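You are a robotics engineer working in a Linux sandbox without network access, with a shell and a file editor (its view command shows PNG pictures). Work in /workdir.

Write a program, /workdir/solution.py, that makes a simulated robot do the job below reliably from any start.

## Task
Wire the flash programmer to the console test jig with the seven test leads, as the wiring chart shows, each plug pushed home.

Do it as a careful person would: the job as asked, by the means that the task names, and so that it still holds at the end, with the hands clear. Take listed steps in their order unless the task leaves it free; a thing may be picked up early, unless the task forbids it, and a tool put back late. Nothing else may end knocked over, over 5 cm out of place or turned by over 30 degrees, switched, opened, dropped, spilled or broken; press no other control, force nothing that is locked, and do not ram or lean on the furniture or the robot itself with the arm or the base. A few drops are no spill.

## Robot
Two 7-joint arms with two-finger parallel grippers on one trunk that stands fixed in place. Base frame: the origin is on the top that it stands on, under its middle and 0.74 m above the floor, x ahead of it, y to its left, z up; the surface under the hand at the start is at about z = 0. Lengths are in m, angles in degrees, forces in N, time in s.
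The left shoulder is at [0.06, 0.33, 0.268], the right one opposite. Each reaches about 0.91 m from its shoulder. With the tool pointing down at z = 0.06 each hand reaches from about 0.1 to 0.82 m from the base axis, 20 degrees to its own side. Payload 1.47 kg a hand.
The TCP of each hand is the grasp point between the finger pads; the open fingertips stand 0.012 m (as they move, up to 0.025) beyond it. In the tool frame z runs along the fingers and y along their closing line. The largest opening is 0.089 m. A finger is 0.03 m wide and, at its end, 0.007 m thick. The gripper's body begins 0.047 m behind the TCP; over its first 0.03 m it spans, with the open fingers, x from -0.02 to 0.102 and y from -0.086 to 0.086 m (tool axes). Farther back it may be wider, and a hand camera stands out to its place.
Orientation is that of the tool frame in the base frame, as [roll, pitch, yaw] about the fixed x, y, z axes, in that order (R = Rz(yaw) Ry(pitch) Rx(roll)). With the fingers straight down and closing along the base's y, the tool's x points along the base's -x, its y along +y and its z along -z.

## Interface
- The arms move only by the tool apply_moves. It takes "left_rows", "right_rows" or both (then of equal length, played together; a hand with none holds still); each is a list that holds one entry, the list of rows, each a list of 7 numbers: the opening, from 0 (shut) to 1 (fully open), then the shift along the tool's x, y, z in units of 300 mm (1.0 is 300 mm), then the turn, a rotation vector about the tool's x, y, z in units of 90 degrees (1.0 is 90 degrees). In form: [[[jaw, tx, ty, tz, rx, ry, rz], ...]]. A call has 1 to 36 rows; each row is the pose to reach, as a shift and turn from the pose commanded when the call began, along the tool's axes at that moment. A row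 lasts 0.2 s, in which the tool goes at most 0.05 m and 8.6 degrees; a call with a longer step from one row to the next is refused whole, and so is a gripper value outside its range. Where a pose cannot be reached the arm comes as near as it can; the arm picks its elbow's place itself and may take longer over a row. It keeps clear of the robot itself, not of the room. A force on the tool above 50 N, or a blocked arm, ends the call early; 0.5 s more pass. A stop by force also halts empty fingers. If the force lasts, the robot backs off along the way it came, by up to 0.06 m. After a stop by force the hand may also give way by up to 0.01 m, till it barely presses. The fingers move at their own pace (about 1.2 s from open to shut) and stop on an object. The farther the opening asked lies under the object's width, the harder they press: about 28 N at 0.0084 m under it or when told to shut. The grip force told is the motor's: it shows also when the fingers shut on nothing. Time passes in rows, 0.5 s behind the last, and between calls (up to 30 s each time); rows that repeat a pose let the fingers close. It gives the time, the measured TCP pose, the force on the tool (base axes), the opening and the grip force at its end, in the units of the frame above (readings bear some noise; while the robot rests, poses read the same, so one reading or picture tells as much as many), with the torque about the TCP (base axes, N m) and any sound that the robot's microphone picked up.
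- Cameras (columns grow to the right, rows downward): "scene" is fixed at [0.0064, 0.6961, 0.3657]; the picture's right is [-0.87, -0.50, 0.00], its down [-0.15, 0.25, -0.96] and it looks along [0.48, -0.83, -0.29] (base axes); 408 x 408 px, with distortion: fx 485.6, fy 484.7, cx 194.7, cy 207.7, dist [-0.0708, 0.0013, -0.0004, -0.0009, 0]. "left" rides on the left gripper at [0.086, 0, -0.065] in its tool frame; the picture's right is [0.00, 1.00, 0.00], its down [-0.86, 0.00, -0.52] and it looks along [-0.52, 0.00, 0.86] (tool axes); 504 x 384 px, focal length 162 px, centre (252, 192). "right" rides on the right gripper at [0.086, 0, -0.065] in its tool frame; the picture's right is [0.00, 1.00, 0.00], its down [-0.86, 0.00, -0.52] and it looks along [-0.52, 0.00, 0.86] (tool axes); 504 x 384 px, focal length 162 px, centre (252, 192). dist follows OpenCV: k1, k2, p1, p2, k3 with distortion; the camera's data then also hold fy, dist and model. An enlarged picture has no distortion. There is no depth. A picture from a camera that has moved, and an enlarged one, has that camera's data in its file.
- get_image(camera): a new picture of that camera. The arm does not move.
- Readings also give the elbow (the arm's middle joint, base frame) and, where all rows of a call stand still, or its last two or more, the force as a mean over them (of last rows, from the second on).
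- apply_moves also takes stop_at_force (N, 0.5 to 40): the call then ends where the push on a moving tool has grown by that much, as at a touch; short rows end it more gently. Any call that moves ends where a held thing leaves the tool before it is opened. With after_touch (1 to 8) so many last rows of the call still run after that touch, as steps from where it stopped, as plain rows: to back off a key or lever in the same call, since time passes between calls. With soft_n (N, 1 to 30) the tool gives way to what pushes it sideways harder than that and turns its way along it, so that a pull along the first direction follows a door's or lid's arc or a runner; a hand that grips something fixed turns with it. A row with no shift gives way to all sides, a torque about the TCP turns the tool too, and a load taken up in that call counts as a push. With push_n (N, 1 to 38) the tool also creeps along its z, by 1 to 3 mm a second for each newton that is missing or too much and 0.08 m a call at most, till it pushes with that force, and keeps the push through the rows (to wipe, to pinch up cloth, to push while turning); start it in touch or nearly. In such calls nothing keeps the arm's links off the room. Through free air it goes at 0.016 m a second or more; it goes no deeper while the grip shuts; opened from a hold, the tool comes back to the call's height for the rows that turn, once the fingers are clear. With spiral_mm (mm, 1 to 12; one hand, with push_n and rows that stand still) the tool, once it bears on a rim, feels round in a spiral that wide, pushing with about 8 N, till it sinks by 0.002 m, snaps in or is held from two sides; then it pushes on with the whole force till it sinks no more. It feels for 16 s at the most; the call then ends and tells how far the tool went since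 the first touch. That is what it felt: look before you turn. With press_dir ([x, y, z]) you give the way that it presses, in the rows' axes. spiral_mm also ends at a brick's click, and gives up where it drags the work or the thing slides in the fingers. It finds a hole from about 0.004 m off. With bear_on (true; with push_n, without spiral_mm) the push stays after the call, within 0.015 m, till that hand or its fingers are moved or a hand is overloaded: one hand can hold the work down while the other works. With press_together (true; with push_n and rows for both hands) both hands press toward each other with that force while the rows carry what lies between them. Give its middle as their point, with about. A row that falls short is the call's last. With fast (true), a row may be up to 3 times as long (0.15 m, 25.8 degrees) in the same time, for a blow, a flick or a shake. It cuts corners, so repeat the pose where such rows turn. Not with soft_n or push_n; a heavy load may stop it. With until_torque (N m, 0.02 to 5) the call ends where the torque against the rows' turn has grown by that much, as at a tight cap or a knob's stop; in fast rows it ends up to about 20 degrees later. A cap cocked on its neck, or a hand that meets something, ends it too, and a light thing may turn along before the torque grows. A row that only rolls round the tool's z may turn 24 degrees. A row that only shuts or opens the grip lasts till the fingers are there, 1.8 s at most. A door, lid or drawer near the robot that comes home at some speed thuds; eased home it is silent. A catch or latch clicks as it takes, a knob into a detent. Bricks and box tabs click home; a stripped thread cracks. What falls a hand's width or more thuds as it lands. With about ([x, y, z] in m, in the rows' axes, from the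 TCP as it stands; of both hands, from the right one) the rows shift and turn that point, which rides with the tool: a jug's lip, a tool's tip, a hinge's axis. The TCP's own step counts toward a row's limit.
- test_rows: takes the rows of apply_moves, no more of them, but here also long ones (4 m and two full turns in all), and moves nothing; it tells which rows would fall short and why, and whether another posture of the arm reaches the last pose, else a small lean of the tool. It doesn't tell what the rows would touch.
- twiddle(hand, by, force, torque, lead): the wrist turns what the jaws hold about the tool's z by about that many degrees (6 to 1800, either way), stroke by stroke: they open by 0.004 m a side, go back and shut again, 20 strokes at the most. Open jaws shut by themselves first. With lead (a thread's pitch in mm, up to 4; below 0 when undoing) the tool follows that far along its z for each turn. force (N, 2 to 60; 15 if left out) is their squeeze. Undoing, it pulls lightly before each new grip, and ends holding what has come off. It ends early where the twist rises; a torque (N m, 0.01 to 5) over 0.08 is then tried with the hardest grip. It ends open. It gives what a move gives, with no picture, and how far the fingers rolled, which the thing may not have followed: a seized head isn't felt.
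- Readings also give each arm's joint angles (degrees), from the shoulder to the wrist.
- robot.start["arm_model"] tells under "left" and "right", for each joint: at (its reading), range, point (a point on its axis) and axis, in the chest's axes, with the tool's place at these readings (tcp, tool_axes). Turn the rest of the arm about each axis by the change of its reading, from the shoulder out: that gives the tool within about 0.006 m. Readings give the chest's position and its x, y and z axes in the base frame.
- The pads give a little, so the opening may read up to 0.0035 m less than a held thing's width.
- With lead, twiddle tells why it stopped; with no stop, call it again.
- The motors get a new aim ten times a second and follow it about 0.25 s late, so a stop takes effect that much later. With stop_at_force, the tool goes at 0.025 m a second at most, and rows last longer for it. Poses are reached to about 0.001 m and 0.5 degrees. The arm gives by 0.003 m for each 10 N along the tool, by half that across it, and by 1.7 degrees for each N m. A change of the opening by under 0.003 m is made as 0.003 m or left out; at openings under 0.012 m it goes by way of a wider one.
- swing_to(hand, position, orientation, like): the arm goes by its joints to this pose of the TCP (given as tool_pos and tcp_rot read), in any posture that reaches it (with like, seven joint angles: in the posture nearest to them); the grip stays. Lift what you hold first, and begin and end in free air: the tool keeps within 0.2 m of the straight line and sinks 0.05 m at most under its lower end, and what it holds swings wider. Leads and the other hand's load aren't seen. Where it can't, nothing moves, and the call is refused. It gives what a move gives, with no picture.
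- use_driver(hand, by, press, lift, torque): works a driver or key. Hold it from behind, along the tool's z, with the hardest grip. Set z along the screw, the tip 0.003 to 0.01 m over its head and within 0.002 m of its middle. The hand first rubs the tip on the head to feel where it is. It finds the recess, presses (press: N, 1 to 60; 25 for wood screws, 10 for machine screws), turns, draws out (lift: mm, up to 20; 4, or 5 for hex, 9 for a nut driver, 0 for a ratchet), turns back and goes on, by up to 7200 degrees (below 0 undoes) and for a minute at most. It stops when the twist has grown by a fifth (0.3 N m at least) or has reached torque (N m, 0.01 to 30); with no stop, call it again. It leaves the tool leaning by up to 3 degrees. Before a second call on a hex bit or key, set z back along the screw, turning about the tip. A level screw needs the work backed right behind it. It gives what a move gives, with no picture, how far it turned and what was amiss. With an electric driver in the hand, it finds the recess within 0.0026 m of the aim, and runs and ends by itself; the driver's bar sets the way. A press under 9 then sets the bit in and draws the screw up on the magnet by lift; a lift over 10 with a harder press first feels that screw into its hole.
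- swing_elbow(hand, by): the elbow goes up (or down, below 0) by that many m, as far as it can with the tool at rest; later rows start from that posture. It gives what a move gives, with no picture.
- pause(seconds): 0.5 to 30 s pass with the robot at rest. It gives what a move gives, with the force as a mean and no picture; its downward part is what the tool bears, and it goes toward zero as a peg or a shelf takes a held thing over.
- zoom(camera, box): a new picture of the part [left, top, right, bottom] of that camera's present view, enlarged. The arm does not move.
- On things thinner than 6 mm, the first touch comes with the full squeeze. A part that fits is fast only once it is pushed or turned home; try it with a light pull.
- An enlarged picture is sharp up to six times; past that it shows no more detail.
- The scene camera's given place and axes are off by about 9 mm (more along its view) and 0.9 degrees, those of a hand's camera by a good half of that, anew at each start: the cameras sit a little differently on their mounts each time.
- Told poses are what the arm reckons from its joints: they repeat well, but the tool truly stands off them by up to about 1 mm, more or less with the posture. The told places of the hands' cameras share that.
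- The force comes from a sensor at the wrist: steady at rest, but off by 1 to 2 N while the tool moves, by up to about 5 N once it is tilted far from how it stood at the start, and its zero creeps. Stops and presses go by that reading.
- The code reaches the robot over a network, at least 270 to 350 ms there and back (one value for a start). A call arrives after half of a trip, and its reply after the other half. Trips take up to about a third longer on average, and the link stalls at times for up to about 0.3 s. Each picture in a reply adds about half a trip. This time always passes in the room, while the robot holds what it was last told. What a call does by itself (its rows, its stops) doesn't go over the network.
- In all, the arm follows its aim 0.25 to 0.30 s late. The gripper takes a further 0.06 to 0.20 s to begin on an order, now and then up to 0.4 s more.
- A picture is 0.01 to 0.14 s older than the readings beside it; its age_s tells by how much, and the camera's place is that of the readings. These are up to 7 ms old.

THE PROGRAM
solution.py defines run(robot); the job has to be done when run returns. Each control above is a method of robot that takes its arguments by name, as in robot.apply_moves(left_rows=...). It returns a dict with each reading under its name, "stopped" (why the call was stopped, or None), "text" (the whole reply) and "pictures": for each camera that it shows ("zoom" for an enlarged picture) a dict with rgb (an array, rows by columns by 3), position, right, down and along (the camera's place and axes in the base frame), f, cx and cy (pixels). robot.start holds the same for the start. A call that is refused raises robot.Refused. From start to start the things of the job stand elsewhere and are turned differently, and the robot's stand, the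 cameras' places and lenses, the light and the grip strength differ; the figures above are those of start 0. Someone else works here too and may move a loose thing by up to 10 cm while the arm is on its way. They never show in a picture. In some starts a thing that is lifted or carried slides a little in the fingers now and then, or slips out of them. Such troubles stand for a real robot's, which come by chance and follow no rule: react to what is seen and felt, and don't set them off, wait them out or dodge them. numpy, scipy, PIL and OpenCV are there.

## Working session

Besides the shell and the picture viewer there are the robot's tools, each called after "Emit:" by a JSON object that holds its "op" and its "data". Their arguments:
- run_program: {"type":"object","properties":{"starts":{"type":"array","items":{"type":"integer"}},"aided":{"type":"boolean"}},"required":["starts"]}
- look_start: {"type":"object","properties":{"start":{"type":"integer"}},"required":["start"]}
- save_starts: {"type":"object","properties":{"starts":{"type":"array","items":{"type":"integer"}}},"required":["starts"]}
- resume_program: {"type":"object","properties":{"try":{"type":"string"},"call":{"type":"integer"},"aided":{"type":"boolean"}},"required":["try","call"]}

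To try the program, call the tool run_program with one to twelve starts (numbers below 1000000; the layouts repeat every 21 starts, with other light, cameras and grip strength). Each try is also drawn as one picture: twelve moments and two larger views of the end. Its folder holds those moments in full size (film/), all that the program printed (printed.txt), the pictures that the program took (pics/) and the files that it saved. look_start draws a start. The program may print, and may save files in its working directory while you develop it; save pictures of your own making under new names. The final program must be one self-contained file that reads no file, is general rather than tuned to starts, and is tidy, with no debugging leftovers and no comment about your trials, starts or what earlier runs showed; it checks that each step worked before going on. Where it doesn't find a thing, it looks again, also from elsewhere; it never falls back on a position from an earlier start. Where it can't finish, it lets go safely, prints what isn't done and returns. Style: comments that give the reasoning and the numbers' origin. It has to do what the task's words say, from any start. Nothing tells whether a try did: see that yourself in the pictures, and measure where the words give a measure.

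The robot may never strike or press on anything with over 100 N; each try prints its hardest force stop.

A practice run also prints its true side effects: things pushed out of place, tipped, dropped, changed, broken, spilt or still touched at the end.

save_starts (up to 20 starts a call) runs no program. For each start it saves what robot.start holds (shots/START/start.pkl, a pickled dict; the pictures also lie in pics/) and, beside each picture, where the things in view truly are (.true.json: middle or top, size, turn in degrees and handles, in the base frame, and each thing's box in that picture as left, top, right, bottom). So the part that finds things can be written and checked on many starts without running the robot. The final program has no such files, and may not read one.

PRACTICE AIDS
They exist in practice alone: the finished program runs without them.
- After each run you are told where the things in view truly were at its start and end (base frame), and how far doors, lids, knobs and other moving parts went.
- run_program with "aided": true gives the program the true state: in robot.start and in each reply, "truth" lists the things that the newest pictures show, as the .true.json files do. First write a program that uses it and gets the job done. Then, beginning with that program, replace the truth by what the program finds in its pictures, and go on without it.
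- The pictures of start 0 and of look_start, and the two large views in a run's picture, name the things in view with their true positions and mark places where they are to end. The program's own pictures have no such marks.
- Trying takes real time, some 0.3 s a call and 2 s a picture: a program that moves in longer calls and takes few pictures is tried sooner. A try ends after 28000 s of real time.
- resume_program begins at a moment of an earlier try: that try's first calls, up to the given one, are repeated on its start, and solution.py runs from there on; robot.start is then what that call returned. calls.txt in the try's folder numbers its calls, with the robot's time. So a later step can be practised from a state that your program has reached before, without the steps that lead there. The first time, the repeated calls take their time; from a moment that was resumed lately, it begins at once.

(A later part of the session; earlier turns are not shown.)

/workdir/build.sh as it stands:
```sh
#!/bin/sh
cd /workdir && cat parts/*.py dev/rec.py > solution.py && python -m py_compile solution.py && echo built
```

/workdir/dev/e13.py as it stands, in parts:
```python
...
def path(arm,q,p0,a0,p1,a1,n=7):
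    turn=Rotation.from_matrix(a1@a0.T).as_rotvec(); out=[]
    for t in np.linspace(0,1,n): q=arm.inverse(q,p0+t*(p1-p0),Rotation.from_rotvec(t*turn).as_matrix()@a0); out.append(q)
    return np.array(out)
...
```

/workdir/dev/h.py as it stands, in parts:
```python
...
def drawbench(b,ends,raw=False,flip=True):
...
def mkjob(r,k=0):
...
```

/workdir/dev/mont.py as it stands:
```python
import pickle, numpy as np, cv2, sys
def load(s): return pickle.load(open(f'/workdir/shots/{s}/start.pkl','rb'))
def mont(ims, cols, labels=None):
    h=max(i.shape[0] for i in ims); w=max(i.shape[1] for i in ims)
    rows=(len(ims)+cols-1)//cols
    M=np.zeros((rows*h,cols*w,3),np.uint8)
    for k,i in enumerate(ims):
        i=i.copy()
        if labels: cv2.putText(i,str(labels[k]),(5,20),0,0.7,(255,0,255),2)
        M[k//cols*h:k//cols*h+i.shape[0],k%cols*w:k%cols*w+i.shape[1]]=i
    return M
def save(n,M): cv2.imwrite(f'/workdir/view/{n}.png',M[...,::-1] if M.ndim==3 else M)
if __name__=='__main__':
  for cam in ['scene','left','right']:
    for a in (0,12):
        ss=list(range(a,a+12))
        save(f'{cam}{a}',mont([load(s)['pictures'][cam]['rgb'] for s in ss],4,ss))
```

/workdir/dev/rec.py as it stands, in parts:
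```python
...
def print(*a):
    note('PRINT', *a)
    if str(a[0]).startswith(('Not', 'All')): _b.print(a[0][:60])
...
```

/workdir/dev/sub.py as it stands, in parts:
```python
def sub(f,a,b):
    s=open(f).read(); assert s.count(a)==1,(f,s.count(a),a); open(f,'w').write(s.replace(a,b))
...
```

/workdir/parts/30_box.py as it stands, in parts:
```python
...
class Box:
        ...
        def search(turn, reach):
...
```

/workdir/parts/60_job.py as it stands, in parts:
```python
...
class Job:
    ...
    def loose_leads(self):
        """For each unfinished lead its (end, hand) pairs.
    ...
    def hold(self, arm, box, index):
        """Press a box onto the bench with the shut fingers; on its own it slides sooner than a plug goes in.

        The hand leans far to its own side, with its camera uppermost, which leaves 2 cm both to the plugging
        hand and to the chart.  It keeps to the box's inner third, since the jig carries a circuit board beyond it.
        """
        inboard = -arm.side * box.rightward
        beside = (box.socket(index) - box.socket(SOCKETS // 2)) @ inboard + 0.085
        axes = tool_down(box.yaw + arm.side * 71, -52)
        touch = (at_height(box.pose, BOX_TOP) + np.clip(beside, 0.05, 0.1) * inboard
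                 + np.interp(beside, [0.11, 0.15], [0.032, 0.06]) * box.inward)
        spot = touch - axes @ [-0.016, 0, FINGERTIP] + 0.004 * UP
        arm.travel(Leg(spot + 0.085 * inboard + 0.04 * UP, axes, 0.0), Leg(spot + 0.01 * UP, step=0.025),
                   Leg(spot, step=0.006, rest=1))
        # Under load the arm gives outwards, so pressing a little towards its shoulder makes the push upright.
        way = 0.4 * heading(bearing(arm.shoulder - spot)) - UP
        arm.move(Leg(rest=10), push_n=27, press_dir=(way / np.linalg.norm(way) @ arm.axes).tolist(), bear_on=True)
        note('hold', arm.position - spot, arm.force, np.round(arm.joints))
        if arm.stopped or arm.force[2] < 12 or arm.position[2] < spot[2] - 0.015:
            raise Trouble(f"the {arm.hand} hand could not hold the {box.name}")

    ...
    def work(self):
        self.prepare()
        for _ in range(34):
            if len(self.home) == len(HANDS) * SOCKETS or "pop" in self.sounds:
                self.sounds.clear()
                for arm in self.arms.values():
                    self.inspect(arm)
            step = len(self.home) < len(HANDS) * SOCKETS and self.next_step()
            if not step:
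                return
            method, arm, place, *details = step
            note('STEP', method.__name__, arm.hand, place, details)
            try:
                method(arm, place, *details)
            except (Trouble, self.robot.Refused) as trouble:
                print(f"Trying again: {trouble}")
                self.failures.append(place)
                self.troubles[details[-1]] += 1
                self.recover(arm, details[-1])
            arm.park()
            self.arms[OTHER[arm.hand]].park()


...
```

```bash
cd /workdir && cat parts/50_bench.py; cat dev/h.py dev/sub.py
```

```text
# ---------------------------------------------------------------- leads

# The spread between a lead's brightest and darkest channel, as a part of the bench's brightness.
CHROMAS = {"red": 0.7, "orange": 0.8, "yellow": 0.85, "green": 0.36, "blue": 0.5}
LINK = 0.006                # spacing of the points of a traced lead
LEAD_LINKS = round((CABLE_LENGTH - 2 * CONE_END) / LINK)
MAP_STEP = 0.001
# Corners of a plug's body and of the cone behind it; the body's edges are rounded off a little.
PLUG_PARTS = [np.array([[x, y * half, z * half] for x, half in ends for y in (-1, 1) for z in (-1, 1)])
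              for ends in ([(BODY_HALF_LENGTH, 0.0052), (-BODY_HALF_LENGTH, 0.0052)],
                           [(-BODY_HALF_LENGTH, 0.004), (CONE_END, 0.0024)])]


def bare_bench(rgb, visible, close):
    """The colour of the bench under a top view, and where things much bulkier than a plug lie on it.

    Leads are thin, so the median of a window is the bare bench there, with its light and shade.
    """
    filled = np.where(visible[..., None], rgb, np.median(rgb[visible][::7], axis=0).astype(np.uint8))
    if close:       # the hand's own shadow would pass for a bulky thing
        return cv2.medianBlur(rgb, 41).astype(np.float32) + 1, np.zeros_like(visible)
    coarse = cv2.resize(cv2.medianBlur(filled[::4, ::4].copy(), 33), rgb.shape[1::-1])
    ratio = (filled + np.float32(1)) / (coarse + np.float32(1))
    _, saturation, value = cv2.split(cv2.cvtColor(ratio, cv2.COLOR_RGB2HSV))
    unlike = ((saturation > 0.2) | (value < 0.6) | (value > 1.2)).astype(np.uint8)
    unlike = cv2.morphologyEx(unlike, cv2.MORPH_CLOSE, np.ones((3, 3)))
    cores, _ = ndimage.label(ndimage.uniform_filter(unlike.astype(np.float32), 35) > 0.8)
    bulky = (cores > 0) & (np.bincount(cores.ravel())[cores] > 100)
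    bulky = ndimage.maximum_filter(bulky, 39)
    filled[bulky] = coarse[bulky]
    return cv2.medianBlur(filled, 45).astype(np.float32) + 1, bulky


def colour_shares(rgb, bench):
    """How much of each pixel each lead's colour fills, from 0 to 1.

    Dividing by the bench's colour takes out the light, soft shadows and the camera's colour cast.
    """
    ratio = (rgb + np.float32(1)) / bench
    hue, saturation, value = cv2.split(cv2.cvtColor(ratio, cv2.COLOR_RGB2HSV))
    tint = np.clip((saturation - 0.1) / 0.12, 0, 1)
    nearest = nearest_hue(hue)
    shares = {colour: (nearest == index) * (np.abs(wrap(hue - known)) < 25) * tint * saturation * value / CHROMAS[colour]
              for index, (colour, known) in enumerate(HUES.items())}
    plain = np.clip((0.2 - saturation * value) / 0.1, 0, 1)
    shares["black"] = plain * (0.85 - value) / 0.45
    # White is 1.4 times as bright as the bench, unless the camera saturates first.
    shares["white"] = plain * (ratio.min(2) - 1.04) / np.clip(250 / bench.max(2) - 1.04, 0.15, 0.36)
    return {colour: np.clip(share, 0, 1).astype(np.float32) for colour, share in shares.items()}


def looks_like(colour, rgb, bench):
    """Whether pixels of a held plug go with a lead's colour.  Between the fingers white is down to 0.35, black to 0.18."""
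    pixels = rgb.reshape(-1, 3)
    lit = np.median(pixels[pixels.max(1) >= np.median(pixels.max(1))], axis=0)
    hue, saturation, value = cv2.cvtColor((lit / bench).astype(np.float32)[None, None], cv2.COLOR_RGB2HSV)[0, 0]
    note('colour', hue, saturation, value)
    if colour in HUES:
        return saturation > 0.35 and colour in (COLOURS[nearest_hue(hue - 4)], COLOURS[nearest_hue(hue + 4)])
    return saturation < 0.6 and (value > 0.2 if colour == "white" else value < 0.33)


def patch(position, yaw, back, front, half_width, step=0.002):
    """Points of a rectangle that lies along yaw, for one pose or many; the points are the last axis but one."""
    along, across = (grid.reshape(-1, 1) for grid in np.meshgrid(np.arange(back, front + 1e-6, step), span(half_width, step)))
    return position[..., None, :] + along * heading(yaw)[..., None, :] + across * heading(yaw + 90)[..., None, :]


@dataclass
class End:
    """A loose end of a lead.  path runs from its plug's middle along the lead; yaw is where the pin points."""
    colour: str
    path: np.ndarray
    yaw: float
    seen: bool

    @property
    def position(self):
        return self.path[0]


class Bench:
    """A part of the bench as seen from above, laid out from pictures: rows run along x, columns along y.

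    Of two views the nearer counts.  A third one goes before them, so that cables which hang in the air show unbroken.
    """

    def __init__(self, views, boxes, middle, half_depth, half_width):
        self.views, self.boxes = views, boxes
        self.points = lattice(at_height(middle, PLUG_HALF_WIDTH), heading(90), heading(0),
                              span(half_width, MAP_STEP), span(half_depth, MAP_STEP))
        self.shares = {colour: np.zeros(self.points.shape[:2], np.float32) for colour in COLOURS}
        self.bulky = np.zeros(self.points.shape[:2], bool)
        nearest = np.full(self.points.shape[:2], np.inf)
        self.source = np.zeros(self.points.shape[:2], np.uint8)
        for number, view in enumerate(views):
            rgb, visible = view.sample(self.points), self.open_to(view)
            bench, bulky = bare_bench(rgb, visible, close=view.position[2] < 0.2)
            distance = np.where(visible, apart(self.points, view.position) * (number < 2), np.inf)
            for colour, share in colour_shares(rgb, bench).items():
                self.shares[colour] = np.where(distance < nearest, share * ~bulky, self.shares[colour])
            self.bulky = np.where(distance < nearest, bulky, self.bulky)
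            self.source[distance < nearest] = number
            nearest = np.minimum(nearest, distance)

    def open_to(self, view):
        """Where the picture shows the bench itself, not a box, what stands behind the boxes, or the robot."""
        clear = view.shows(self.points) & ~view.behind_fingers(self.points)
        for foot, radius in ROBOT_FEET:
            clear &= apart(self.points, foot) > radius
        for box in self.boxes.values():
            clear &= self.points[..., 0] < box.pose[0] + BOX_DEPTH
            clear &= box.distance(self.points - 0.02 * box.inward) > 0.018      # the deep shade at its ends
            for height in (0, BOX_TOP):
                clear &= box.distance(self.points + (view.position - self.points) * height / view.position[2]) > 0.002
        return clear

    def at(self, image, points):
        """An image of the map's size, read at points."""
        cells = (points - self.points[0, 0]) / MAP_STEP
        return ndimage.map_coordinates(image, [cells[..., 0], cells[..., 1]], order=1)

    def plugs(self, colour):
        """(score, middle, yaw) of what looks like a loose plug of this colour, the best first."""
        share = self.shares[colour]
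        thick = ndimage.uniform_filter(share, 9)
        near = ndimage.maximum_filter(share, 5)
        yaws = np.arange(0.0, 360, 6)[:, None]
        found = []
        for cell in np.argwhere((thick > 0.45) & (ndimage.gaussian_filter(share, 4) ==
                                                  ndimage.maximum_filter(ndimage.gaussian_filter(share, 4), 15))):
            middles = patch(self.points[tuple(cell)], yaws[:, 0], -0.010, 0.010, 0.002)

            def mean(image, back, front, half_width, aside=0.0):
                return self.at(image, patch(middles + aside * heading(yaws + 90), yaws, back, front, half_width)).mean(-1)

            # A body with bare flanks and front, a cone behind it and then the cable.
            scores = (mean(share, -0.011, 0.011, 0.004) - mean(share, 0.015, 0.021, 0.006) / 2
                      - mean(share, -0.012, 0.012, 0, 0.010) / 2 - mean(share, -0.012, 0.012, 0, -0.010) / 2
                      + (mean(share, -0.020, -0.014, 0.002) + mean(near, -0.045, -0.027, 0) - 2) / 4)
            best = np.unravel_index(scores.argmax(), scores.shape)
            found.append((scores[best], middles[best], yaws[best[0], 0]))
        kept = []
        for entry in sorted(found, key=lambda entry: -entry[0]):
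            if entry[0] > 0.25 and all(apart(entry[1], other[1]) > 0.011 for other in kept):
                kept.append(entry)
        return kept

    def trace(self, colour, start, yaw):
        """Follow a cable from the middle of its plug: the points, and how clearly it shows at each.

        A beam search keeps many ways open, so it bridges the stretches that other leads hide.
        """
        ridge = np.clip(2 * (self.shares[colour] - ndimage.uniform_filter(self.shares[colour], 15)), 0, 1)
        ridge = ndimage.gaussian_filter(ridge, 0.7)
        turns = np.array([0.0, -6, 6, -15, 15, -28, 28])
        paths = (start - np.arange(4)[:, None] * LINK * heading(yaw))[None]
        ways, totals = np.array([yaw + 180.0]), np.zeros(1)
        while paths.shape[1] <= LEAD_LINKS:
            new_ways = ways[:, None] + turns
            steps = LINK * heading(new_ways)
            ends = paths[:, -1:] + steps
            fresh = apart(ends[:, :1], paths[:, :-2:2]).min(1, keepdims=True) > 1.3 * LINK     # going back gains nothing
            new_totals = (totals[:, None] + fresh * (self.at(ridge, ends) + self.at(ridge, ends - steps / 2))
                          - (turns / 30) ** 2).ravel()
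            order = np.argsort(-new_totals)
            states = np.round(np.column_stack([ends.reshape(-1, 3)[:, :2] / 0.002, new_ways.ravel() / 12]))[order]
            chosen = order[np.sort(np.unique(states @ [1e6, 1e3, 1], return_index=True)[1])[:120]]
            paths = np.concatenate([paths[chosen // len(turns)], ends.reshape(-1, 1, 3)[chosen]], axis=1)
            ways, totals = new_ways.ravel()[chosen], new_totals[chosen]
        return paths[0], self.at(self.shares[colour], paths[0])

    def as_mapped(self, point):
        """Where a point above the bench appears in this map."""
        view = self.views[self.at(self.source, point[None])[0]]
        return view.on_level(view.project(point), PLUG_HALF_WIDTH)

    def loose_ends(self, colour, plugged):
        """The loose ends of a lead; plugged lists (middle, yaw) of those of its plugs that sit in a socket."""
        plugged = [(self.as_mapped(middle), yaw) for middle, yaw in plugged]
        plugs = [plug for plug in self.plugs(colour) if all(apart(plug[1], middle) > 0.02 for middle, _ in plugged)][:7]
        rated = []
        for score, middle, yaw in plugs:
            path, strength = self.trace(colour, middle, yaw)
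            shown = np.mean(strength[4:40] > 0.25)
            # A true plug has a cable that leads away from it, best of all to the other plug.
            meets = any(apart(path[-1], other[-2]) < 0.05 < apart(middle, other[-2]) for other in plugs + plugged)
            note('   cand', colour, score, middle, yaw, shown, meets)
            if shown > 0.4 and apart(path[:40][strength[:40] > 0.25], middle).max() > 0.09:
                rated.append((score + shown / 2 + meets / 2, End(colour, path, yaw, True)))
        ends = [end for _, end in sorted(rated, key=lambda entry: -entry[0])][:2 - len(plugged)]
        if len(ends) + len(plugged) == 1:
            # A hidden plug is traced from the other one; past the last that shows, the cable runs straight on.
            path, _ = self.trace(colour, *(plugged[0] if plugged else (ends[0].position, ends[0].yaw)))
            ends.append(End(colour, path[::-1], bearing(path[-1] - path[-3]), False))
        return ends

    def fit_plug(self, colour, middle, yaw):
        """Refine a plug's middle and yaw by laying its outline, as this camera sees it, over its colour."""
        view, share, fine = self.views[0], self.shares[colour], 4
        window = lattice(view.on_level(view.project(middle), PLUG_HALF_WIDTH), heading(90), heading(0),
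                         span(0.036, MAP_STEP / fine), span(0.036, MAP_STEP / fine))
        gain = self.at(share, window) - 0.4

        def loss(change):
            mask = np.zeros(gain.shape, np.uint8)
            axes = Rotation.from_euler("z", yaw + 3 * change[2], degrees=True)
            for part in PLUG_PARTS:
                seen = view.on_level(view.project(middle + at_height(change, 0) / 1000 + axes.apply(part)), PLUG_HALF_WIDTH)
                corners = np.round((seen - window[0, 0])[:, 1::-1] / MAP_STEP * fine * 16).astype(np.int32)
                cv2.fillConvexPoly(mask, cv2.convexHull(corners), 255, cv2.LINE_AA, 4)
            return -np.sum(mask * gain)

        simplex = np.vstack([np.zeros(3), 2 * np.eye(3)])
        change = minimize(loss, np.zeros(3), method="Nelder-Mead", options={"initial_simplex": simplex, "maxfev": 150}).x
        return middle + at_height(change, 0) / 1000, yaw + 3 * change[2]

    def fit_cable(self, colour, point, yaw):
        """The nearest straight stretch of cable as long as a finger is wide: strength, middle and yaw."""
        yaws = yaw + span(30, 3)[:, None]
        middles = point + span(0.012, 0.0005)[:, None] * heading(yaw + 90)
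        scores = self.at(ndimage.gaussian_filter(self.shares[colour], 1), patch(middles, yaws, -0.015, 0.015, 0)).mean(-1)
        turn, shift = np.unravel_index(scores.argmax(), scores.shape)
        return scores.max(), middles[shift], yaws[turn, 0]

    def clearance(self, colour, own):
        """A map of the distance to the nearest other thing; near the points own, that colour does not count."""
        mine = np.zeros(self.points.shape[:2], np.uint8)
        cells = np.round((own - self.points[0, 0])[:, 1::-1] / MAP_STEP).astype(np.int32)
        cv2.polylines(mine, [cells], False, 1, 22)
        taken = self.bulky.copy()
        for other, share in self.shares.items():
            blobs, _ = ndimage.label(share > 0.4, np.ones((3, 3)))
            if other in HUES:
                taken |= (blobs > 0) & ~((other == colour) & (mine > 0))
            else:
                # Shadows and glints keep close to the lead; another lead also shows farther off.
                reach = np.bincount(blobs[mine == 0], minlength=blobs.max() + 1)
                taken |= (blobs > 0) & (reach[blobs] > 25) & ~((other == colour) & (mine > 0))
        return ndimage.distance_transform_edt(~taken) * MAP_STEP

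import sys,glob,json,pickle,os,re,time
sys.path.insert(0,'/workdir/dev')
from mont import mont,save
import numpy as np, cv2
np.set_printoptions(precision=4,suppress=True,linewidth=200)
def note(*a):
    if os.environ.get('NOTE'): print(*a)
for _f in sorted(glob.glob('/workdir/parts/*.py')): exec(compile(open(_f).read(),_f,'exec'))
def L(run,n): return pickle.load(open(f'/workdir/runs/{run}/{n}.pkl','rb'))
def picfiles(run): return sorted([f for f in glob.glob(f'/workdir/runs/{run}/pics/*.png') if not os.path.basename(f).startswith('000_')],key=lambda f:int(os.path.basename(f).split('_')[0]))
def P(run,k):
    f=picfiles(run)[k]; d=json.load(open(f[:-4]+'.json')); d['rgb']=np.ascontiguousarray(cv2.imread(f)[...,::-1]); return d
def arr(s): return np.array([float(x) for x in s.replace(',',' ').split()])
def cal(run):
    out={}
    for l in open(f'/workdir/runs/{run}/log.txt'):
        if l.startswith('CAL'):
            a=re.findall(r'\[([^\]]*)\]',l); out[l.split()[1]]=(arr(a[0]),arr(a[1]))
    return out
def loadcal(r):
    M,B=L(r,'cal'); boxes={}
    for h,n in (('left','programmer'),('right','jig')):
        b=Box(n,B[h][0]); b.labels,b.top=B[h][1:]; boxes[h]=b
    return M,boxes
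RGB=dict(red=(255,0,0),orange=(255,140,0),yellow=(255,255,0),green=(0,200,0),blue=(0,80,255),black=(0,0,0),white=(255,255,255))
def drawbench(b,ends,raw=False,flip=True):
    im=np.full(b.points.shape,128.)
    for c in COLOURS: im+=b.shares[c][...,None]*(np.array(RGB[c])-128)
    im=np.clip(im,0,255).astype(np.uint8)
    if raw:
        im=b.views[0].sample(b.points)
        if len(b.views)>1: im=np.where(b.points[...,1:2]>0,im,b.views[1].sample(b.points))
        im=np.ascontiguousarray(im)
    px=lambda p: tuple(int(x) for x in np.round((p-b.points[0,0])[1::-1]/MAP_STEP))
    for e in ends:
        for p in e.path[:45:2]: cv2.circle(im,px(p),1,(255,0,255),-1)
        cv2.circle(im,px(e.position),14,(255,0,255) if e.seen else (0,255,255),1); cv2.line(im,px(e.position),px(e.position+0.035*heading(e.yaw)),(0,255,255),1)
    return np.ascontiguousarray(im[::-1,::-1]) if flip else im
def dump(job): pass
WIRING={'black': {'left': 0, 'right': 2}, 'red': {'left': 1, 'right': 0}, 'orange': {'left': 2, 'right': 4}, 'yellow': {'left': 3, 'right': 1}, 'green': {'left': 4, 'right': 6}, 'blue': {'left': 5, 'right': 3}, 'white': {'left': 6, 'right': 5}}
class Fake:
    start=pickle.load(open('/workdir/shots/0/start.pkl','rb'))
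    class Refused(Exception): pass
def mkjob(r,k=0):
    j=Job(Fake); M,j.boxes=loadcal(r); j.wiring=WIRING
    for h in HANDS: j.arms[h].mount=M[h]
    D=L(r,'surveys'); d=D[k]; j.home=d['home']; j.failures=d['failures']; j.troubles.update(d.get('troubles',{}))
    for h in HANDS: j.boxes[h].pose=d['poses'][h]
    k0=k
    while D[k0].get('n',2)==3: k0-=1
    pic=D[k0]['pic']; views=[View(P(r,pic),M['left']),View(P(r,pic+1),M['right'])]
    for h,v in zip(HANDS,views): j.arms[h].bench_colour=np.median(v.rgb,axis=(0,1))
    if k0!=k: views.append(View(P(r,d['pic']+1),M['left' if sum(p[1] for p in d['poses'].values())>0 else 'right']))
    j.map_bench(views)
    return j
def pics_of(run,box):
    return [(int(l.split()[2]),l.split()[3]) for l in open(f'/workdir/runs/{run}/log.txt') if ' pic ' in l and str(list(box)) in l]
def sub(f,a,b):
    s=open(f).read(); assert s.count(a)==1,(f,s.count(a),a); open(f,'w').write(s.replace(a,b))
def cut(f,a,b,new):
    s=open(f).read(); i=s.index(a); k=s.index(b,i) if b else len(s); open(f,'w').write(s[:i]+new+s[k:])
H,A,B,C,N,J=['/workdir/parts/'+n+'.py' for n in ('10_head','20_arm','30_box','40_chart','50_bench','60_job')]
```

```bash
cd /workdir && cat > lg.py <<'EOF'
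import sys,re,glob
def f(s): return [float(x) for x in re.findall(r'-?\d+\.?\d*(?:e-?\d+)?',s.replace('float64','').replace('float32',''))]
for run in sys.argv[1:]:
  for d in sorted(glob.glob(f'/workdir/runs/{run}*/log.txt'),key=lambda d:int(d.split('start')[1].split('/')[0].split('_')[0])):
    out=[];t=0;pend=[];real=0;call=0
    for l in open(d):
        l=l.rstrip()
        m=re.search(r'#(\d+) .* t=([\d.]+) real=(\d+)',l)
        if m:
            call=int(m[1]);t=float(m[2]);real=m[3]
            for w in ('leant','blocked','pop','thud','left the tool','leaves','slid'):
                if w in l: out.append(f'<{w}#{call}>')
            continue
        if l.startswith('SURVEY'): pend.append('S'+l.split()[1])
        elif l.startswith('NOGRASP'): pend.append('ng:'+l.split()[1][:3]+''.join(w[:3] for w in l.split(']')[1].split()))
        elif l.startswith('UNSEEN'): pend.append('uns:'+l.split()[1][:3])
        elif l in('seen','unseen'): pend.append(l) if l=='unseen' else 0
        elif l.startswith('STEP'):
            w=l.split(); col=re.findall(r"'(\w+)'\]$",l)[0]; n=f(l)
            pend=list(dict.fromkeys(pend))
            s=f'\n{t:.0f}s#{call} {" ".join(pend)} {w[1].upper()[:4]} {w[2][0]} {col} {n[0]:.3f},{n[1]:.3f}'
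            if w[1]=='connect': s+=f' y{n[6]:.0f}'+(f' r{n[7]:.0f}' if n[7] else '')+(' sh' if n[8]>0.022 else '')
            if w[1]=='draw': s+=f' ->{n[4]:.2f},{n[5]:.2f}'
            out.append(s); pend=[]
        elif l.startswith('entry'): n=f(l); out.append(f'e{n[2]*1000:.0f}')
        elif l.startswith('push'):
            n=f(l); out.append(('SNAP' if 'snap' in l else 'p')+(f'({n[0]:.0f})' if n[0] else '')+('T' if ' T' in l else '')+('' if 'snap' in l else f'{n[2]*1000:.0f}'))
        elif l.startswith('put down'): n=f(l); out.append(f'put{n[0]:.2f},{n[1]:.2f}')
        elif l.startswith('PRINT'): out.append('!!'+l[6:].replace('Trying again: ','').replace('the ','')[:90])
        elif l.startswith('inspect'): w=l.split(); out.append(f'i:{w[1][2:5]}{w[3][0]}{w[4][0]} {float(w[5]):.2f} {float(w[6])*1000:.1f}')
        elif l.startswith(('MOVED','  REFUSED','Trace')) or 'Error' in l: out.append('\n'+l[:200])
    print('==',d.split('/')[3],f't={t:.0f} real={real}',' '.join(out),' '.join(dict.fromkeys(pend)))
EOF
python - <<'EOF'
import sys; sys.path.insert(0,'/workdir/dev')
from sub import *
sub(J,"for _ in range(34):","for _ in range(7):")
sub(J,"np.interp(beside, [0.11, 0.15], [0.032, 0.06])","np.interp(beside, [0.085, 0.13], [0.032, 0.06])")
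EOF
./build.sh
```

```text
built
```

Emit:
{"op": "run_program", "data": {"starts": [2,3,8,9]}}

```text
start 2: the program ran to its end; ended at 365 s after 152 calls; force stops 0; side effects: none; picture: runs/017_start2/film.png
truly, at the start (base frame, m): black test lead middle [0.314, -0.01, 0.002]; black test plug middle [0.303, 0.22, 0.006], turned 97.0 degrees; black test plug middle [0.324, -0.24, 0.006], turned 76.0 degrees; red test lead middle [0.195, 0.013, 0.002]; red test plug middle [0.155, 0.233, 0.006], turned 109.0 degrees; red test plug middle [0.238, -0.21, 0.006], turned 99.0 degrees; orange test lead middle [0.416, -0.149, 0.003]; orange test plug middle [0.4, 0.08, 0.006], turned 94.0 degrees; orange test plug middle [0.431, -0.379, 0.006], turned 117.0 degrees; yellow test lead middle [0.275, -0.119, 0.002]; yellow test plug middle [0.272, 0.11, 0.006], turned 80.0 degrees; yellow test plug middle [0.272, -0.348, 0.006], turned 83.0 degrees; green test lead middle [0.17, -0.038, 0.003]; green test plug middle [0.191, 0.189, 0.006], turned 82.0 degrees; green test plug middle [0.153, -0.266, 0.006], turned 85.0 degrees; blue test lead middle [0.393, -0.052, 0.002]
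truly, at the end (base frame, m): black test lead middle [0.35, -0.019, 0.013]; black test plug middle [0.445, 0.145, 0.03], turned -69.0 degrees; black test plug middle [0.434, -0.168, 0.03], turned 4.0 degrees; red test lead middle [0.195, 0.013, 0.002]; red test plug middle [0.155, 0.233, 0.006], turned 109.0 degrees; red test plug middle [0.238, -0.21, 0.006], turned 99.0 degrees; orange test lead middle [0.351, -0.067, 0.011]; orange test plug middle [0.445, 0.085, 0.03], turned 116.0 degrees; orange test plug middle [0.435, -0.228, 0.03], turned 34.0 degrees; yellow test lead middle [0.272, -0.118, 0.002]; yellow test plug middle [0.272, 0.111, 0.006], turned 85.0 degrees; yellow test plug middle [0.272, -0.348, 0.006], turned 88.0 degrees; green test lead middle [0.17, -0.038, 0.003]; green test plug middle [0.191, 0.189, 0.006], turned 82.0 degrees; green test plug middle [0.153, -0.266, 0.006], turned 85.0 degrees; blue test lead middle [0.34, -0.081, 0.012]
Not done: red in the programmer, red in the jig, yellow in t

start 3: the program ran to its end; ended at 380 s after 155 calls; force stops 0; side effects: none; picture: runs/017_start3/film.png
truly, at the start (base frame, m): black test lead middle [0.255, 0.069, 0.002]; black test plug middle [0.226, 0.297, 0.006], turned 123.0 degrees; black test plug middle [0.297, -0.157, 0.006], turned 46.0 degrees; red test lead middle [0.17, -0.088, 0.002]; red test plug middle [0.182, 0.142, 0.006], turned 80.0 degrees; red test plug middle [0.16, -0.317, 0.006], turned 70.0 degrees; orange test lead middle [0.354, -0.034, 0.002]; orange test plug middle [0.364, 0.196, 0.006], turned 84.0 degrees; orange test plug middle [0.344, -0.264, 0.006], turned 98.0 degrees; yellow test lead middle [0.274, -0.151,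 0.002]; yellow test plug middle [0.214, 0.07, 0.006], turned 99.0 degrees; yellow test plug middle [0.338, -0.371, 0.006], turned -81.0 degrees; green test lead middle [0.102, 0.026, 0.002]; green test plug middle [0.179, -0.191, 0.006], turned 111.0 degrees; blue test lead middle [0.319, -0.06, 0.003]; blue test plug middle [0.324, 0.17, 0.006], turned -155.0 degrees
truly, at the end (base frame, m): black test lead middle [0.237, 0.067, 0.002]; black test plug middle [0.226, 0.295, 0.006], turned 147.0 degrees; black test plug middle [0.292, -0.154, 0.006], turned 47.0 degrees; red test lead middle [0.17, -0.088, 0.002]; red test plug middle [0.182, 0.142, 0.006], turned 76.0 degrees; red test plug middle [0.16, -0.317, 0.006], turned 79.0 degrees; orange test lead middle [0.3, -0.019, 0.014]; orange test plug middle [0.395, 0.135, 0.03], turned 121.0 degrees; orange test plug middle [0.375, -0.184, 0.03], turned -28.0 degrees; yellow test lead middle [0.282, -0.1, 0.013]; yellow test plug middle [0.209, 0.073, 0.006], turned -174.0 degrees; yellow test plug middle [0.378, -0.095, 0.03], turned -92.0 degrees; green test lead middle [0.2, -0.128, 0.01]; green test plug middle [0.103, 0.073, 0.006], turned -130.0 degrees; green test plug middle [0.372, -0.244, 0.03], turned 26.0 degrees; blue test lead middle [0.29, -0.079, 0.01]
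Not done: red in the programmer, red in the jig, yellow in t

start 8: the program ran to its end; ended at 292 s after 125 calls; force stops 0; side effects: none; picture: runs/017_start8/film.png
truly, at the start (base frame, m): black test lead middle [0.25, 0.163, 0.002]; black test plug middle [0.218, 0.39, 0.006], turned -92.0 degrees; black test plug middle [0.28, -0.065, 0.006], turned -55.0 degrees; red test lead middle [0.186, 0.011, 0.002]; red test plug middle [0.196, 0.24, 0.006], turned 83.0 degrees; red test plug middle [0.178, -0.219, 0.006], turned 94.0 degrees; orange test lead middle [0.368, 0.109, 0.003]; orange test plug middle [0.38, 0.338, 0.006], turned 83.0 degrees; orange test plug middle [0.356, -0.119, 0.006], turned 85.0 degrees; yellow test lead middle [0.224, 0.066, 0.002]; yellow test plug middle [0.225, 0.295, 0.006], turned 71.0 degrees; yellow test plug middle [0.225, -0.164, 0.006], turned 92.0 degrees; green test lead middle [0.154, 0.02, 0.002]; green test plug middle [0.166, 0.25, 0.006], turned 105.0 degrees; green test plug middle [0.142, -0.209, 0.006], turned 91.0 degrees; blue test lead middle [0.348, 0.013, 0.002]
truly, at the end (base frame, m): black test lead middle [0.231, 0.163, 0.002]; black test plug middle [0.218, 0.39, 0.006], turned 88.0 degrees; black test plug middle [0.246, -0.066, 0.006], turned -174.0 degrees; red test lead middle [0.186, 0.011, 0.002]; red test plug middle [0.196, 0.24, 0.006], turned 83.0 degrees; red test plug middle [0.178, -0.219, 0.006], turned 94.0 degrees; orange test lead middle [0.278, 0.114, 0.012]; orange test plug middle [0.395, 0.235, 0.03], turned -93.0 degrees; orange test plug middle [0.341, -0.051, 0.006], turned -142.0 degrees; yellow test lead middle [0.221, 0.066, 0.002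]; yellow test plug middle [0.225, 0.296, 0.006], turned 71.0 degrees; yellow test plug middle [0.225, -0.164, 0.006], turned 95.0 degrees; green test lead middle [0.154, 0.02, 0.002]; green test plug middle [0.166, 0.25, 0.006], turned 105.0 degrees; green test plug middle [0.142, -0.209, 0.006], turned 91.0 degrees; blue test lead middle [0.28, 0.074, 0.014]
Not done: red in the programmer, red in the jig, orange in t

start 9: the program ran to its end; ended at 340 s after 139 calls; force stops 0; side effects: none; picture: runs/017_start9/film.png
truly, at the start (base frame, m): black test lead middle [0.335, 0.032, 0.002]; black test plug middle [0.335, 0.262, 0.006], turned 98.0 degrees; black test plug middle [0.335, -0.198, 0.006], turned 72.0 degrees; red test lead middle [0.213, 0.123, 0.003]; red test plug middle [0.233, 0.352, 0.006], turned 93.0 degrees; red test plug middle [0.193, -0.106, 0.006], turned 85.0 degrees; orange test lead middle [0.426, -0.035, 0.003]; orange test plug middle [0.421, 0.194, 0.006], turned 94.0 degrees; orange test plug middle [0.414, -0.263, 0.006], turned 118.0 degrees; yellow test lead middle [0.264, -0.008, 0.002]; yellow test plug middle [0.267, 0.222, 0.006], turned 68.0 degrees; yellow test plug middle [0.262, -0.238, 0.006], turned 91.0 degrees; green test lead middle [0.192, -0.014, 0.002]; green test plug middle [0.169, 0.215, 0.006], turned 124.0 degrees; green test plug middle [0.213, -0.243, 0.006], turned 176.0 degrees; blue test lead middle [0.424, 0.04, 0.004]
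truly, at the end (base frame, m): black test lead middle [0.331, 0.078, 0.009]; black test plug middle [0.45, 0.246, 0.03], turned -172.0 degrees; black test plug middle [0.3, -0.143, 0.006], turned 2.0 degrees; red test lead middle [0.213, 0.123, 0.003]; red test plug middle [0.233, 0.352, 0.006], turned 107.0 degrees; red test plug middle [0.193, -0.106, 0.006], turned 84.0 degrees; orange test lead middle [0.397, 0.009, 0.021]; orange test plug middle [0.448, 0.186, 0.03], turned 91.0 degrees; orange test plug middle [0.43, -0.151, 0.03], turned -21.0 degrees; yellow test lead middle [0.26, -0.008, 0.002]; yellow test plug middle [0.267, 0.222, 0.006], turned -3.0 degrees; yellow test plug middle [0.262, -0.238, 0.006], turned 77.0 degrees; green test lead middle [0.192, -0.014, 0.002]; green test plug middle [0.169, 0.215, 0.006], turned 137.0 degrees; green test plug middle [0.213, -0.243, 0.006], turned 131.0 degrees; blue test lead middle [0.283, 0.091, 0.011]
Not done: red in the programmer, red in the jig, yellow in t
```

```bash
cd /workdir && python lg.py 017; grep -h "^hold" runs/017*/log.txt | head -30; grep -h "^colour" runs/017*/log.txt | tr '\n' ';'
```

```text
== 017_start2 t=364 real=723 
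38s#26 S0 CONN r orange 0.432,-0.379 y276 e8 SNAP 
85s#44 S1 CONN l blue 0.418,0.173 y84 r-10 sh e7 SNAP 
131s#62 S2 CONN l orange 0.399,0.112 y96 e5 SNAP 
178s#80 S3 CONN r blue 0.367,-0.324 y270 e6 SNAP 
224s#98 S4 CONN r black 0.324,-0.239 y276 e6 SNAP 
271s#116 S5 CONN l black 0.304,0.196 y84 e5 SNAP 
318s#134 S6 CONN r white 0.292,-0.276 y276 sh e5 SNAP !!Not done: red in programmer, red in jig, yellow in programmer, yellow in jig, green in pro 
== 017_start3 t=380 real=776 
38s#26 S0 CONN l orange 0.364,0.193 y84 e5 SNAP 
85s#44 S1 ng:ora DRAW r orange 0.340,-0.129 ->0.33,0.06 
116s#53 S2 CONN r orange 0.347,-0.066 y258 e6 SNAP 
163s#71 S3 CONN r yellow 0.339,-0.371 y288 e8 SNAP 
209s#89 S4 CONN l blue 0.324,0.167 y90 e7 SNAP 
256s#107 S5 CONN r green 0.178,-0.189 y288 sh e5 pT15 pT19 p(9)T16 p(18)T13 p(-8)T23 !!plug did not snap into jig put0.33,-0.33 
330s#135 S6 CONN r green 0.330,-0.331 y288 e6 p14 p18 SNAP(9) !!Not done: red in programmer, red in jig, yellow in programmer, green in programmer, blue i 
== 017_start8 t=292 real=606 
42s#26 S0 CONN l orange 0.380,0.338 y78 r-10 sh e7 SNAP 
87s#44 S1 CONN l white 0.376,0.196 y78 r-10 sh e7 SNAP 
134s#62 S2 CONN r blue 0.374,-0.209 y270 e5 SNAP 
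178s#80 S3 ng:ora DRAW r orange 0.308,0.017 ->0.25,0.03 
201s#89 S4 ng:ora CONN l blue 0.332,0.312 y66 e6 p12 SNAP 
248s#108 S5 ng:ora DRAW r orange 0.281,-0.001 ->0.27,0.06 !!right fingers shut to 0.0 mm 
268s#116 S6 ng:ora DRAW r orange 0.267,0.011 ->0.25,0.07 !!Not done: red in programmer, red in jig, orange in jig, yellow in programmer, yellow in ji 
== 017_start9 t=340 real=776 
42s#26 S0 ng:blu DRAW l blue 0.409,0.071 ->0.22,0.01 
75s#35 S1 CONN r orange 0.416,-0.261 y264 e7 SNAP 
122s#53 S2 CONN l white 0.392,0.336 y78 e7 SNAP 
168s#71 S3 ng:blucov DRAW r blue 0.225,-0.045 ->0.14,0.06 
195s#80 S4 CONN l orange 0.366,0.199 y66 e7 p9 p12 SNAP(9) 
244s#100 S5 CONN l blue 0.354,0.132 y0 sh e8 p13 p14 SNAP(9) 
292s#120 S6 CONN l black 0.335,0.259 y78 e6 p12 SNAP !!Not done: red in programmer, red in jig, yellow in programmer, yellow in jig, green in pro 
hold [-0.0029  0.002  -0.0063] [ 0.09 -1.83 21.14] [  27.   36.   10.  104.   70.   48. -129.]
hold [-0.004  -0.0017 -0.0064] [-1.34  0.85 23.35] [  14.   31.   -1.  111.   62.   66. -138.]
hold [ 0.0003 -0.0022 -0.0064] [-0.25  0.79 23.22] [  17.   29.    2.  114.   65.   60. -138.]
hold [-0.0044  0.0018 -0.0064] [-0.18 -0.62 22.14] [  26.   34.    7.  107.   70.   51. -130.]
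hold [-0.0024  0.0018 -0.006 ] [-0.62 -0.86 21.68] [  23.   35.    8.  105.   67.   53. -130.]
hold [-0.0031 -0.0025 -0.0067] [-1.8   0.3  24.04] [  18.   29.    2.  114.   65.   60. -137.]
hold [-0.0023  0.0022 -0.0064] [ 0.25 -1.95 20.83] [  26.   37.   11.  103.   70.   48. -128.]
hold [-0.0031 -0.0014 -0.0064] [-1.57  0.86 22.6 ] [  23.   25.    5.  120.   71.   54. -138.]
hold [-0.0027  0.0029 -0.0065] [-1.26  0.75 22.85] [  25.   28.    9.  116.   68.   53. -135.]
hold [-0.0021  0.0017 -0.0066] [-2.22  1.9  22.78] [  21.   30.    6.  114.   64.   58. -136.]
hold [-0.004  -0.0023 -0.0065] [-1.12  0.57 23.01] [  19.   26.    1.  119.   67.   59. -139.]
hold [-0.0009  0.0026 -0.0066] [-1.39  0.76 23.13] [  25.   29.   10.  115.   68.   52. -135.]
hold [-0.0022  0.0033 -0.0066] [-2.1   2.09 22.8 ] [  23.   28.   12.  117.   70.   50. -135.]
hold [-0.0027 -0.0022 -0.0068] [-0.77 -0.22 21.94] [  29.   33.   10.  109.   74.   46. -131.]
hold [-0.0035 -0.0016 -0.0069] [-2.67 -0.52 22.02] [  24.   32.    8.  110.   70.   51. -133.]
hold [-0.0027  0.0021 -0.0066] [-0.76 -0.45 23.3 ] [  17.   23.    0.  123.   61.   64. -143.]
hold [-0.0031 -0.0018 -0.0068] [-2.17 -0.9  22.16] [  24.   32.    9.  110.   70.   51. -132.]
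hold [-0.0034  0.0021 -0.0065] [-1.83  1.38 23.07] [  22.   30.    5.  112.   68.   55. -134.]
hold [-0.0022 -0.0027 -0.0064] [-0.42 -0.79 22.45] [  20.   35.    4.  104.   65.   58. -132.]
hold [-0.0022 -0.002  -0.0064] [-0.05 -1.82 21.6 ] [  24.   35.    7.  105.   68.   53. -131.]
hold [-0.0023 -0.0012 -0.0065] [ 0.09 -0.62 21.81] [  19.   35.    5.  106.   66.   56. -132.]
hold [-0.002  -0.0018 -0.0065] [-0.49 -1.81 21.78] [  23.   35.    9.  106.   68.   51. -130.]
colour 25.4407 0.9095 0.5137;colour 219.9061 0.7659 0.3457;colour 24.0277 0.9317 0.5562;colour 218.5842 0.7545 0.3507;colour 30.8641 0.2288 0.1429;colour 44.1649 0.1149 0.1404;colour 31.3806 0.1070 0.5748;colour 25.0956 0.9162 0.4561;colour 24.9475 0.9267 0.6434;colour 46.5751 0.9298 0.7841;colour 219.5782 0.7747 0.3958;colour 125.3804 0.6047 0.3089;colour 128.6354 0.5914 0.2701;colour 25.2523 0.9199 0.3567;colour 36.3452 0.1238 0.4248;colour 220.3573 0.7733 0.5429;colour 221.8132 0.6542 0.2313;colour 26.1017 0.9235 0.4545;colour 32.3535 0.1356 0.4601;colour 24.9805 0.8014 0.3758;colour 220.3197 0.7739 0.2835;colour 34.2201 0.2103 0.1346;
```

```bash
cd /workdir && awk '/#107 /,/#155 /' runs/017_start3/log.txt | grep "^push\|^entry\|^eased\|^fit\|^hover\|put down" | cut -c1-160; awk '/#113 /,/#125 /' runs/017_start3/log.txt | grep "#1" | cut -c1-200;  grep NOGRASP runs/017_start8/log.txt runs/017_start3/log.txt
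```

```text
hover [(np.float32(0.9952291), array([ 0.1792, -0.1916,  0.0055]), np.float64(294.0))]
fit [ 0.178  -0.1889  0.0055] 291.4143
entry 6 0.0010 0.0053 -0.0001 0.0008 [-6.32  0.51 -1.11]
push 0 0.0100 0.0149 [-9.11 -1.11 -9.08] T 
push 0 0.0140 0.0194 [ -8.91  -3.   -11.42] T 
push 9 0.0120 0.0157 [-4.15 -2.74 -8.94] T 
push 18 0.0120 0.0127 [-6.2  -3.01 -0.85] T 
push -8 0.0120 0.0232 [-4.6  -3.08 -9.34] T 
eased 0.0230 [-0.38 -2.43 -1.41]
put down [ 0.33   -0.33    0.0055] -75.0000 2.1330
hover [(np.float32(1.0), array([ 0.3296, -0.3319,  0.0055]), np.float64(288.0))]
fit [ 0.3287 -0.3299  0.0055] 286.5590
entry 6 0.0010 0.0055 0.0002 0.0000 [-5.62  1.85 -2.03]
push 0 0.0100 0.0136 [-10.14   3.26  -3.86]  
push 0 0.0140 0.0175 [-8.6   2.01 -7.72]  
push 9 0.0120 0.0158 [-3.39  0.28 -7.52]  snap
eased 0.0155 [-0.22 -0.77 -4.67]
  #113 pic 32 right [168, 100, 336, 228] cpu 0.0
  #114 apply r t=275.1 real=538 cpu 0.1 [0.1749, -0.1819, 0.0295] [179.7, -0.2, 111.1] F [0.0, -0.2, -0.3] w 0.0189 el -0.2509 j [-149, -26, 81] 
  #115 apply r t=277.2 real=540 cpu 0.0 [0.175, -0.1819, 0.0295] [179.7, -0.2, 111.1] F [0.13, -0.05, -0.12] w 0.0108 el -0.2509 j [-149, -26, 81] 
  #116 apply r t=280.8 real=548 cpu 0.0 [0.3254, -0.2346, 0.0869] [-179.7, -0.1, 174.4] F [-0.1, -0.1, -0.7] w 0.0112 el -0.2530 j [-161, -40, 4] 
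  #117 pic 33 right [126, 140, 378, 332] cpu 0.0
  #118 apply r t=283.9 real=556 cpu 0.1 [0.329, -0.2357, 0.0543] [180.0, 0.2, 173.8] F [0.0, 0.3, -0.3] w 0.0112 el -0.2350 j [-152, -36, -5] 
  #119 apply r t=286.8 real=563 cpu 0.0 [0.341, -0.237, 0.0544] [180.0, -0.4, 173.8] F [-6.32, 0.51, -1.11] w 0.0112 el -0.2270 j [-150, -38, -8] 
  #120 apply l t=290.9 real=571 cpu 0.0 [0.4197, -0.0943, 0.0862] [179.7, -51.9, -114.6] F [0.1, 0.4, 0.3] w 0.0000 el 0.2419 j [67, 53, -131] 
  #121 apply l t=294.0 real=576 cpu 0.0 [0.4185, -0.0924, 0.0804] [-178.3, -53.0, -116.4] F [-1.39, 0.76, 23.13] w 0.0000 el 0.2432 j [68, 52, -135] 
  #122 apply r t=296.7 real=585 cpu 0.0 [0.3505, -0.2391, 0.0551] [-179.7, -1.4, 174.2] F [-9.11, -1.11, -9.08] w 0.0108 el -0.2209 j [-149, -40, -11] 
  #123 apply r t=298.6 real=591 cpu 0.0 [0.3549, -0.2399, 0.0554] [-179.5, -1.3, 174.4] F [-8.91, -3.0, -11.42] w 0.0112 el -0.2190 j [-148, -41, -11] 
  #124 apply r t=300.7 real=596 cpu 0.0 [0.3512, -0.2398, 0.0528] [-179.8, 7.9, 174.3] F [-4.15, -2.74, -8.94] w 0.0108 el -0.2429 j [-155, -28, -2] 
  #125 apply r t=302.6 real=602 cpu 0.0 [0.3483, -0.2392, 0.051] [180.0, 16.9, 174.2] F [-6.2, -3.01, -0.85] w 0.0108 el -0.2500 j [-160, -17, 6] 
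runs/017_start8/log.txt:NOGRASP orange [ 0.3556 -0.1189  0.0055]   
runs/017_start8/log.txt:NOGRASP orange [ 0.3563 -0.0715  0.0055]   
runs/017_start8/log.txt:NOGRASP orange [ 0.359  -0.075   0.0055]   
runs/017_start8/log.txt:NOGRASP orange [ 0.359  -0.074   0.0055]   
runs/017_start3/log.txt:NOGRASP orange [ 0.345  -0.254   0.0055]   
```

```bash
cd /workdir && cat > dev/sv.py <<'EOF'
from dev.h import *
run=sys.argv[1]; ims=[]
for k in map(int,sys.argv[2:]):
    j=mkjob(run,k)
    ends=[e for lead in j.loose_leads() for e,h in lead]
    im=drawbench(j.bench,ends,raw=True)[30:480,40:900]
    im=np.ascontiguousarray(im); cv2.putText(im,str(k),(5,25),0,0.8,(255,0,0),2); ims.append(im)
while len(ims)%2 and len(ims)>1: ims.append(ims[0]*0)
out=ims[0] if len(ims)==1 else np.vstack([np.hstack(ims[i:i+2]) for i in range(0,len(ims),2)])
cv2.imwrite('view/sv.png',out[...,::-1])
EOF
python -m dev.sv 017_start8 3 4 5 6
```

```text
(no output)
```

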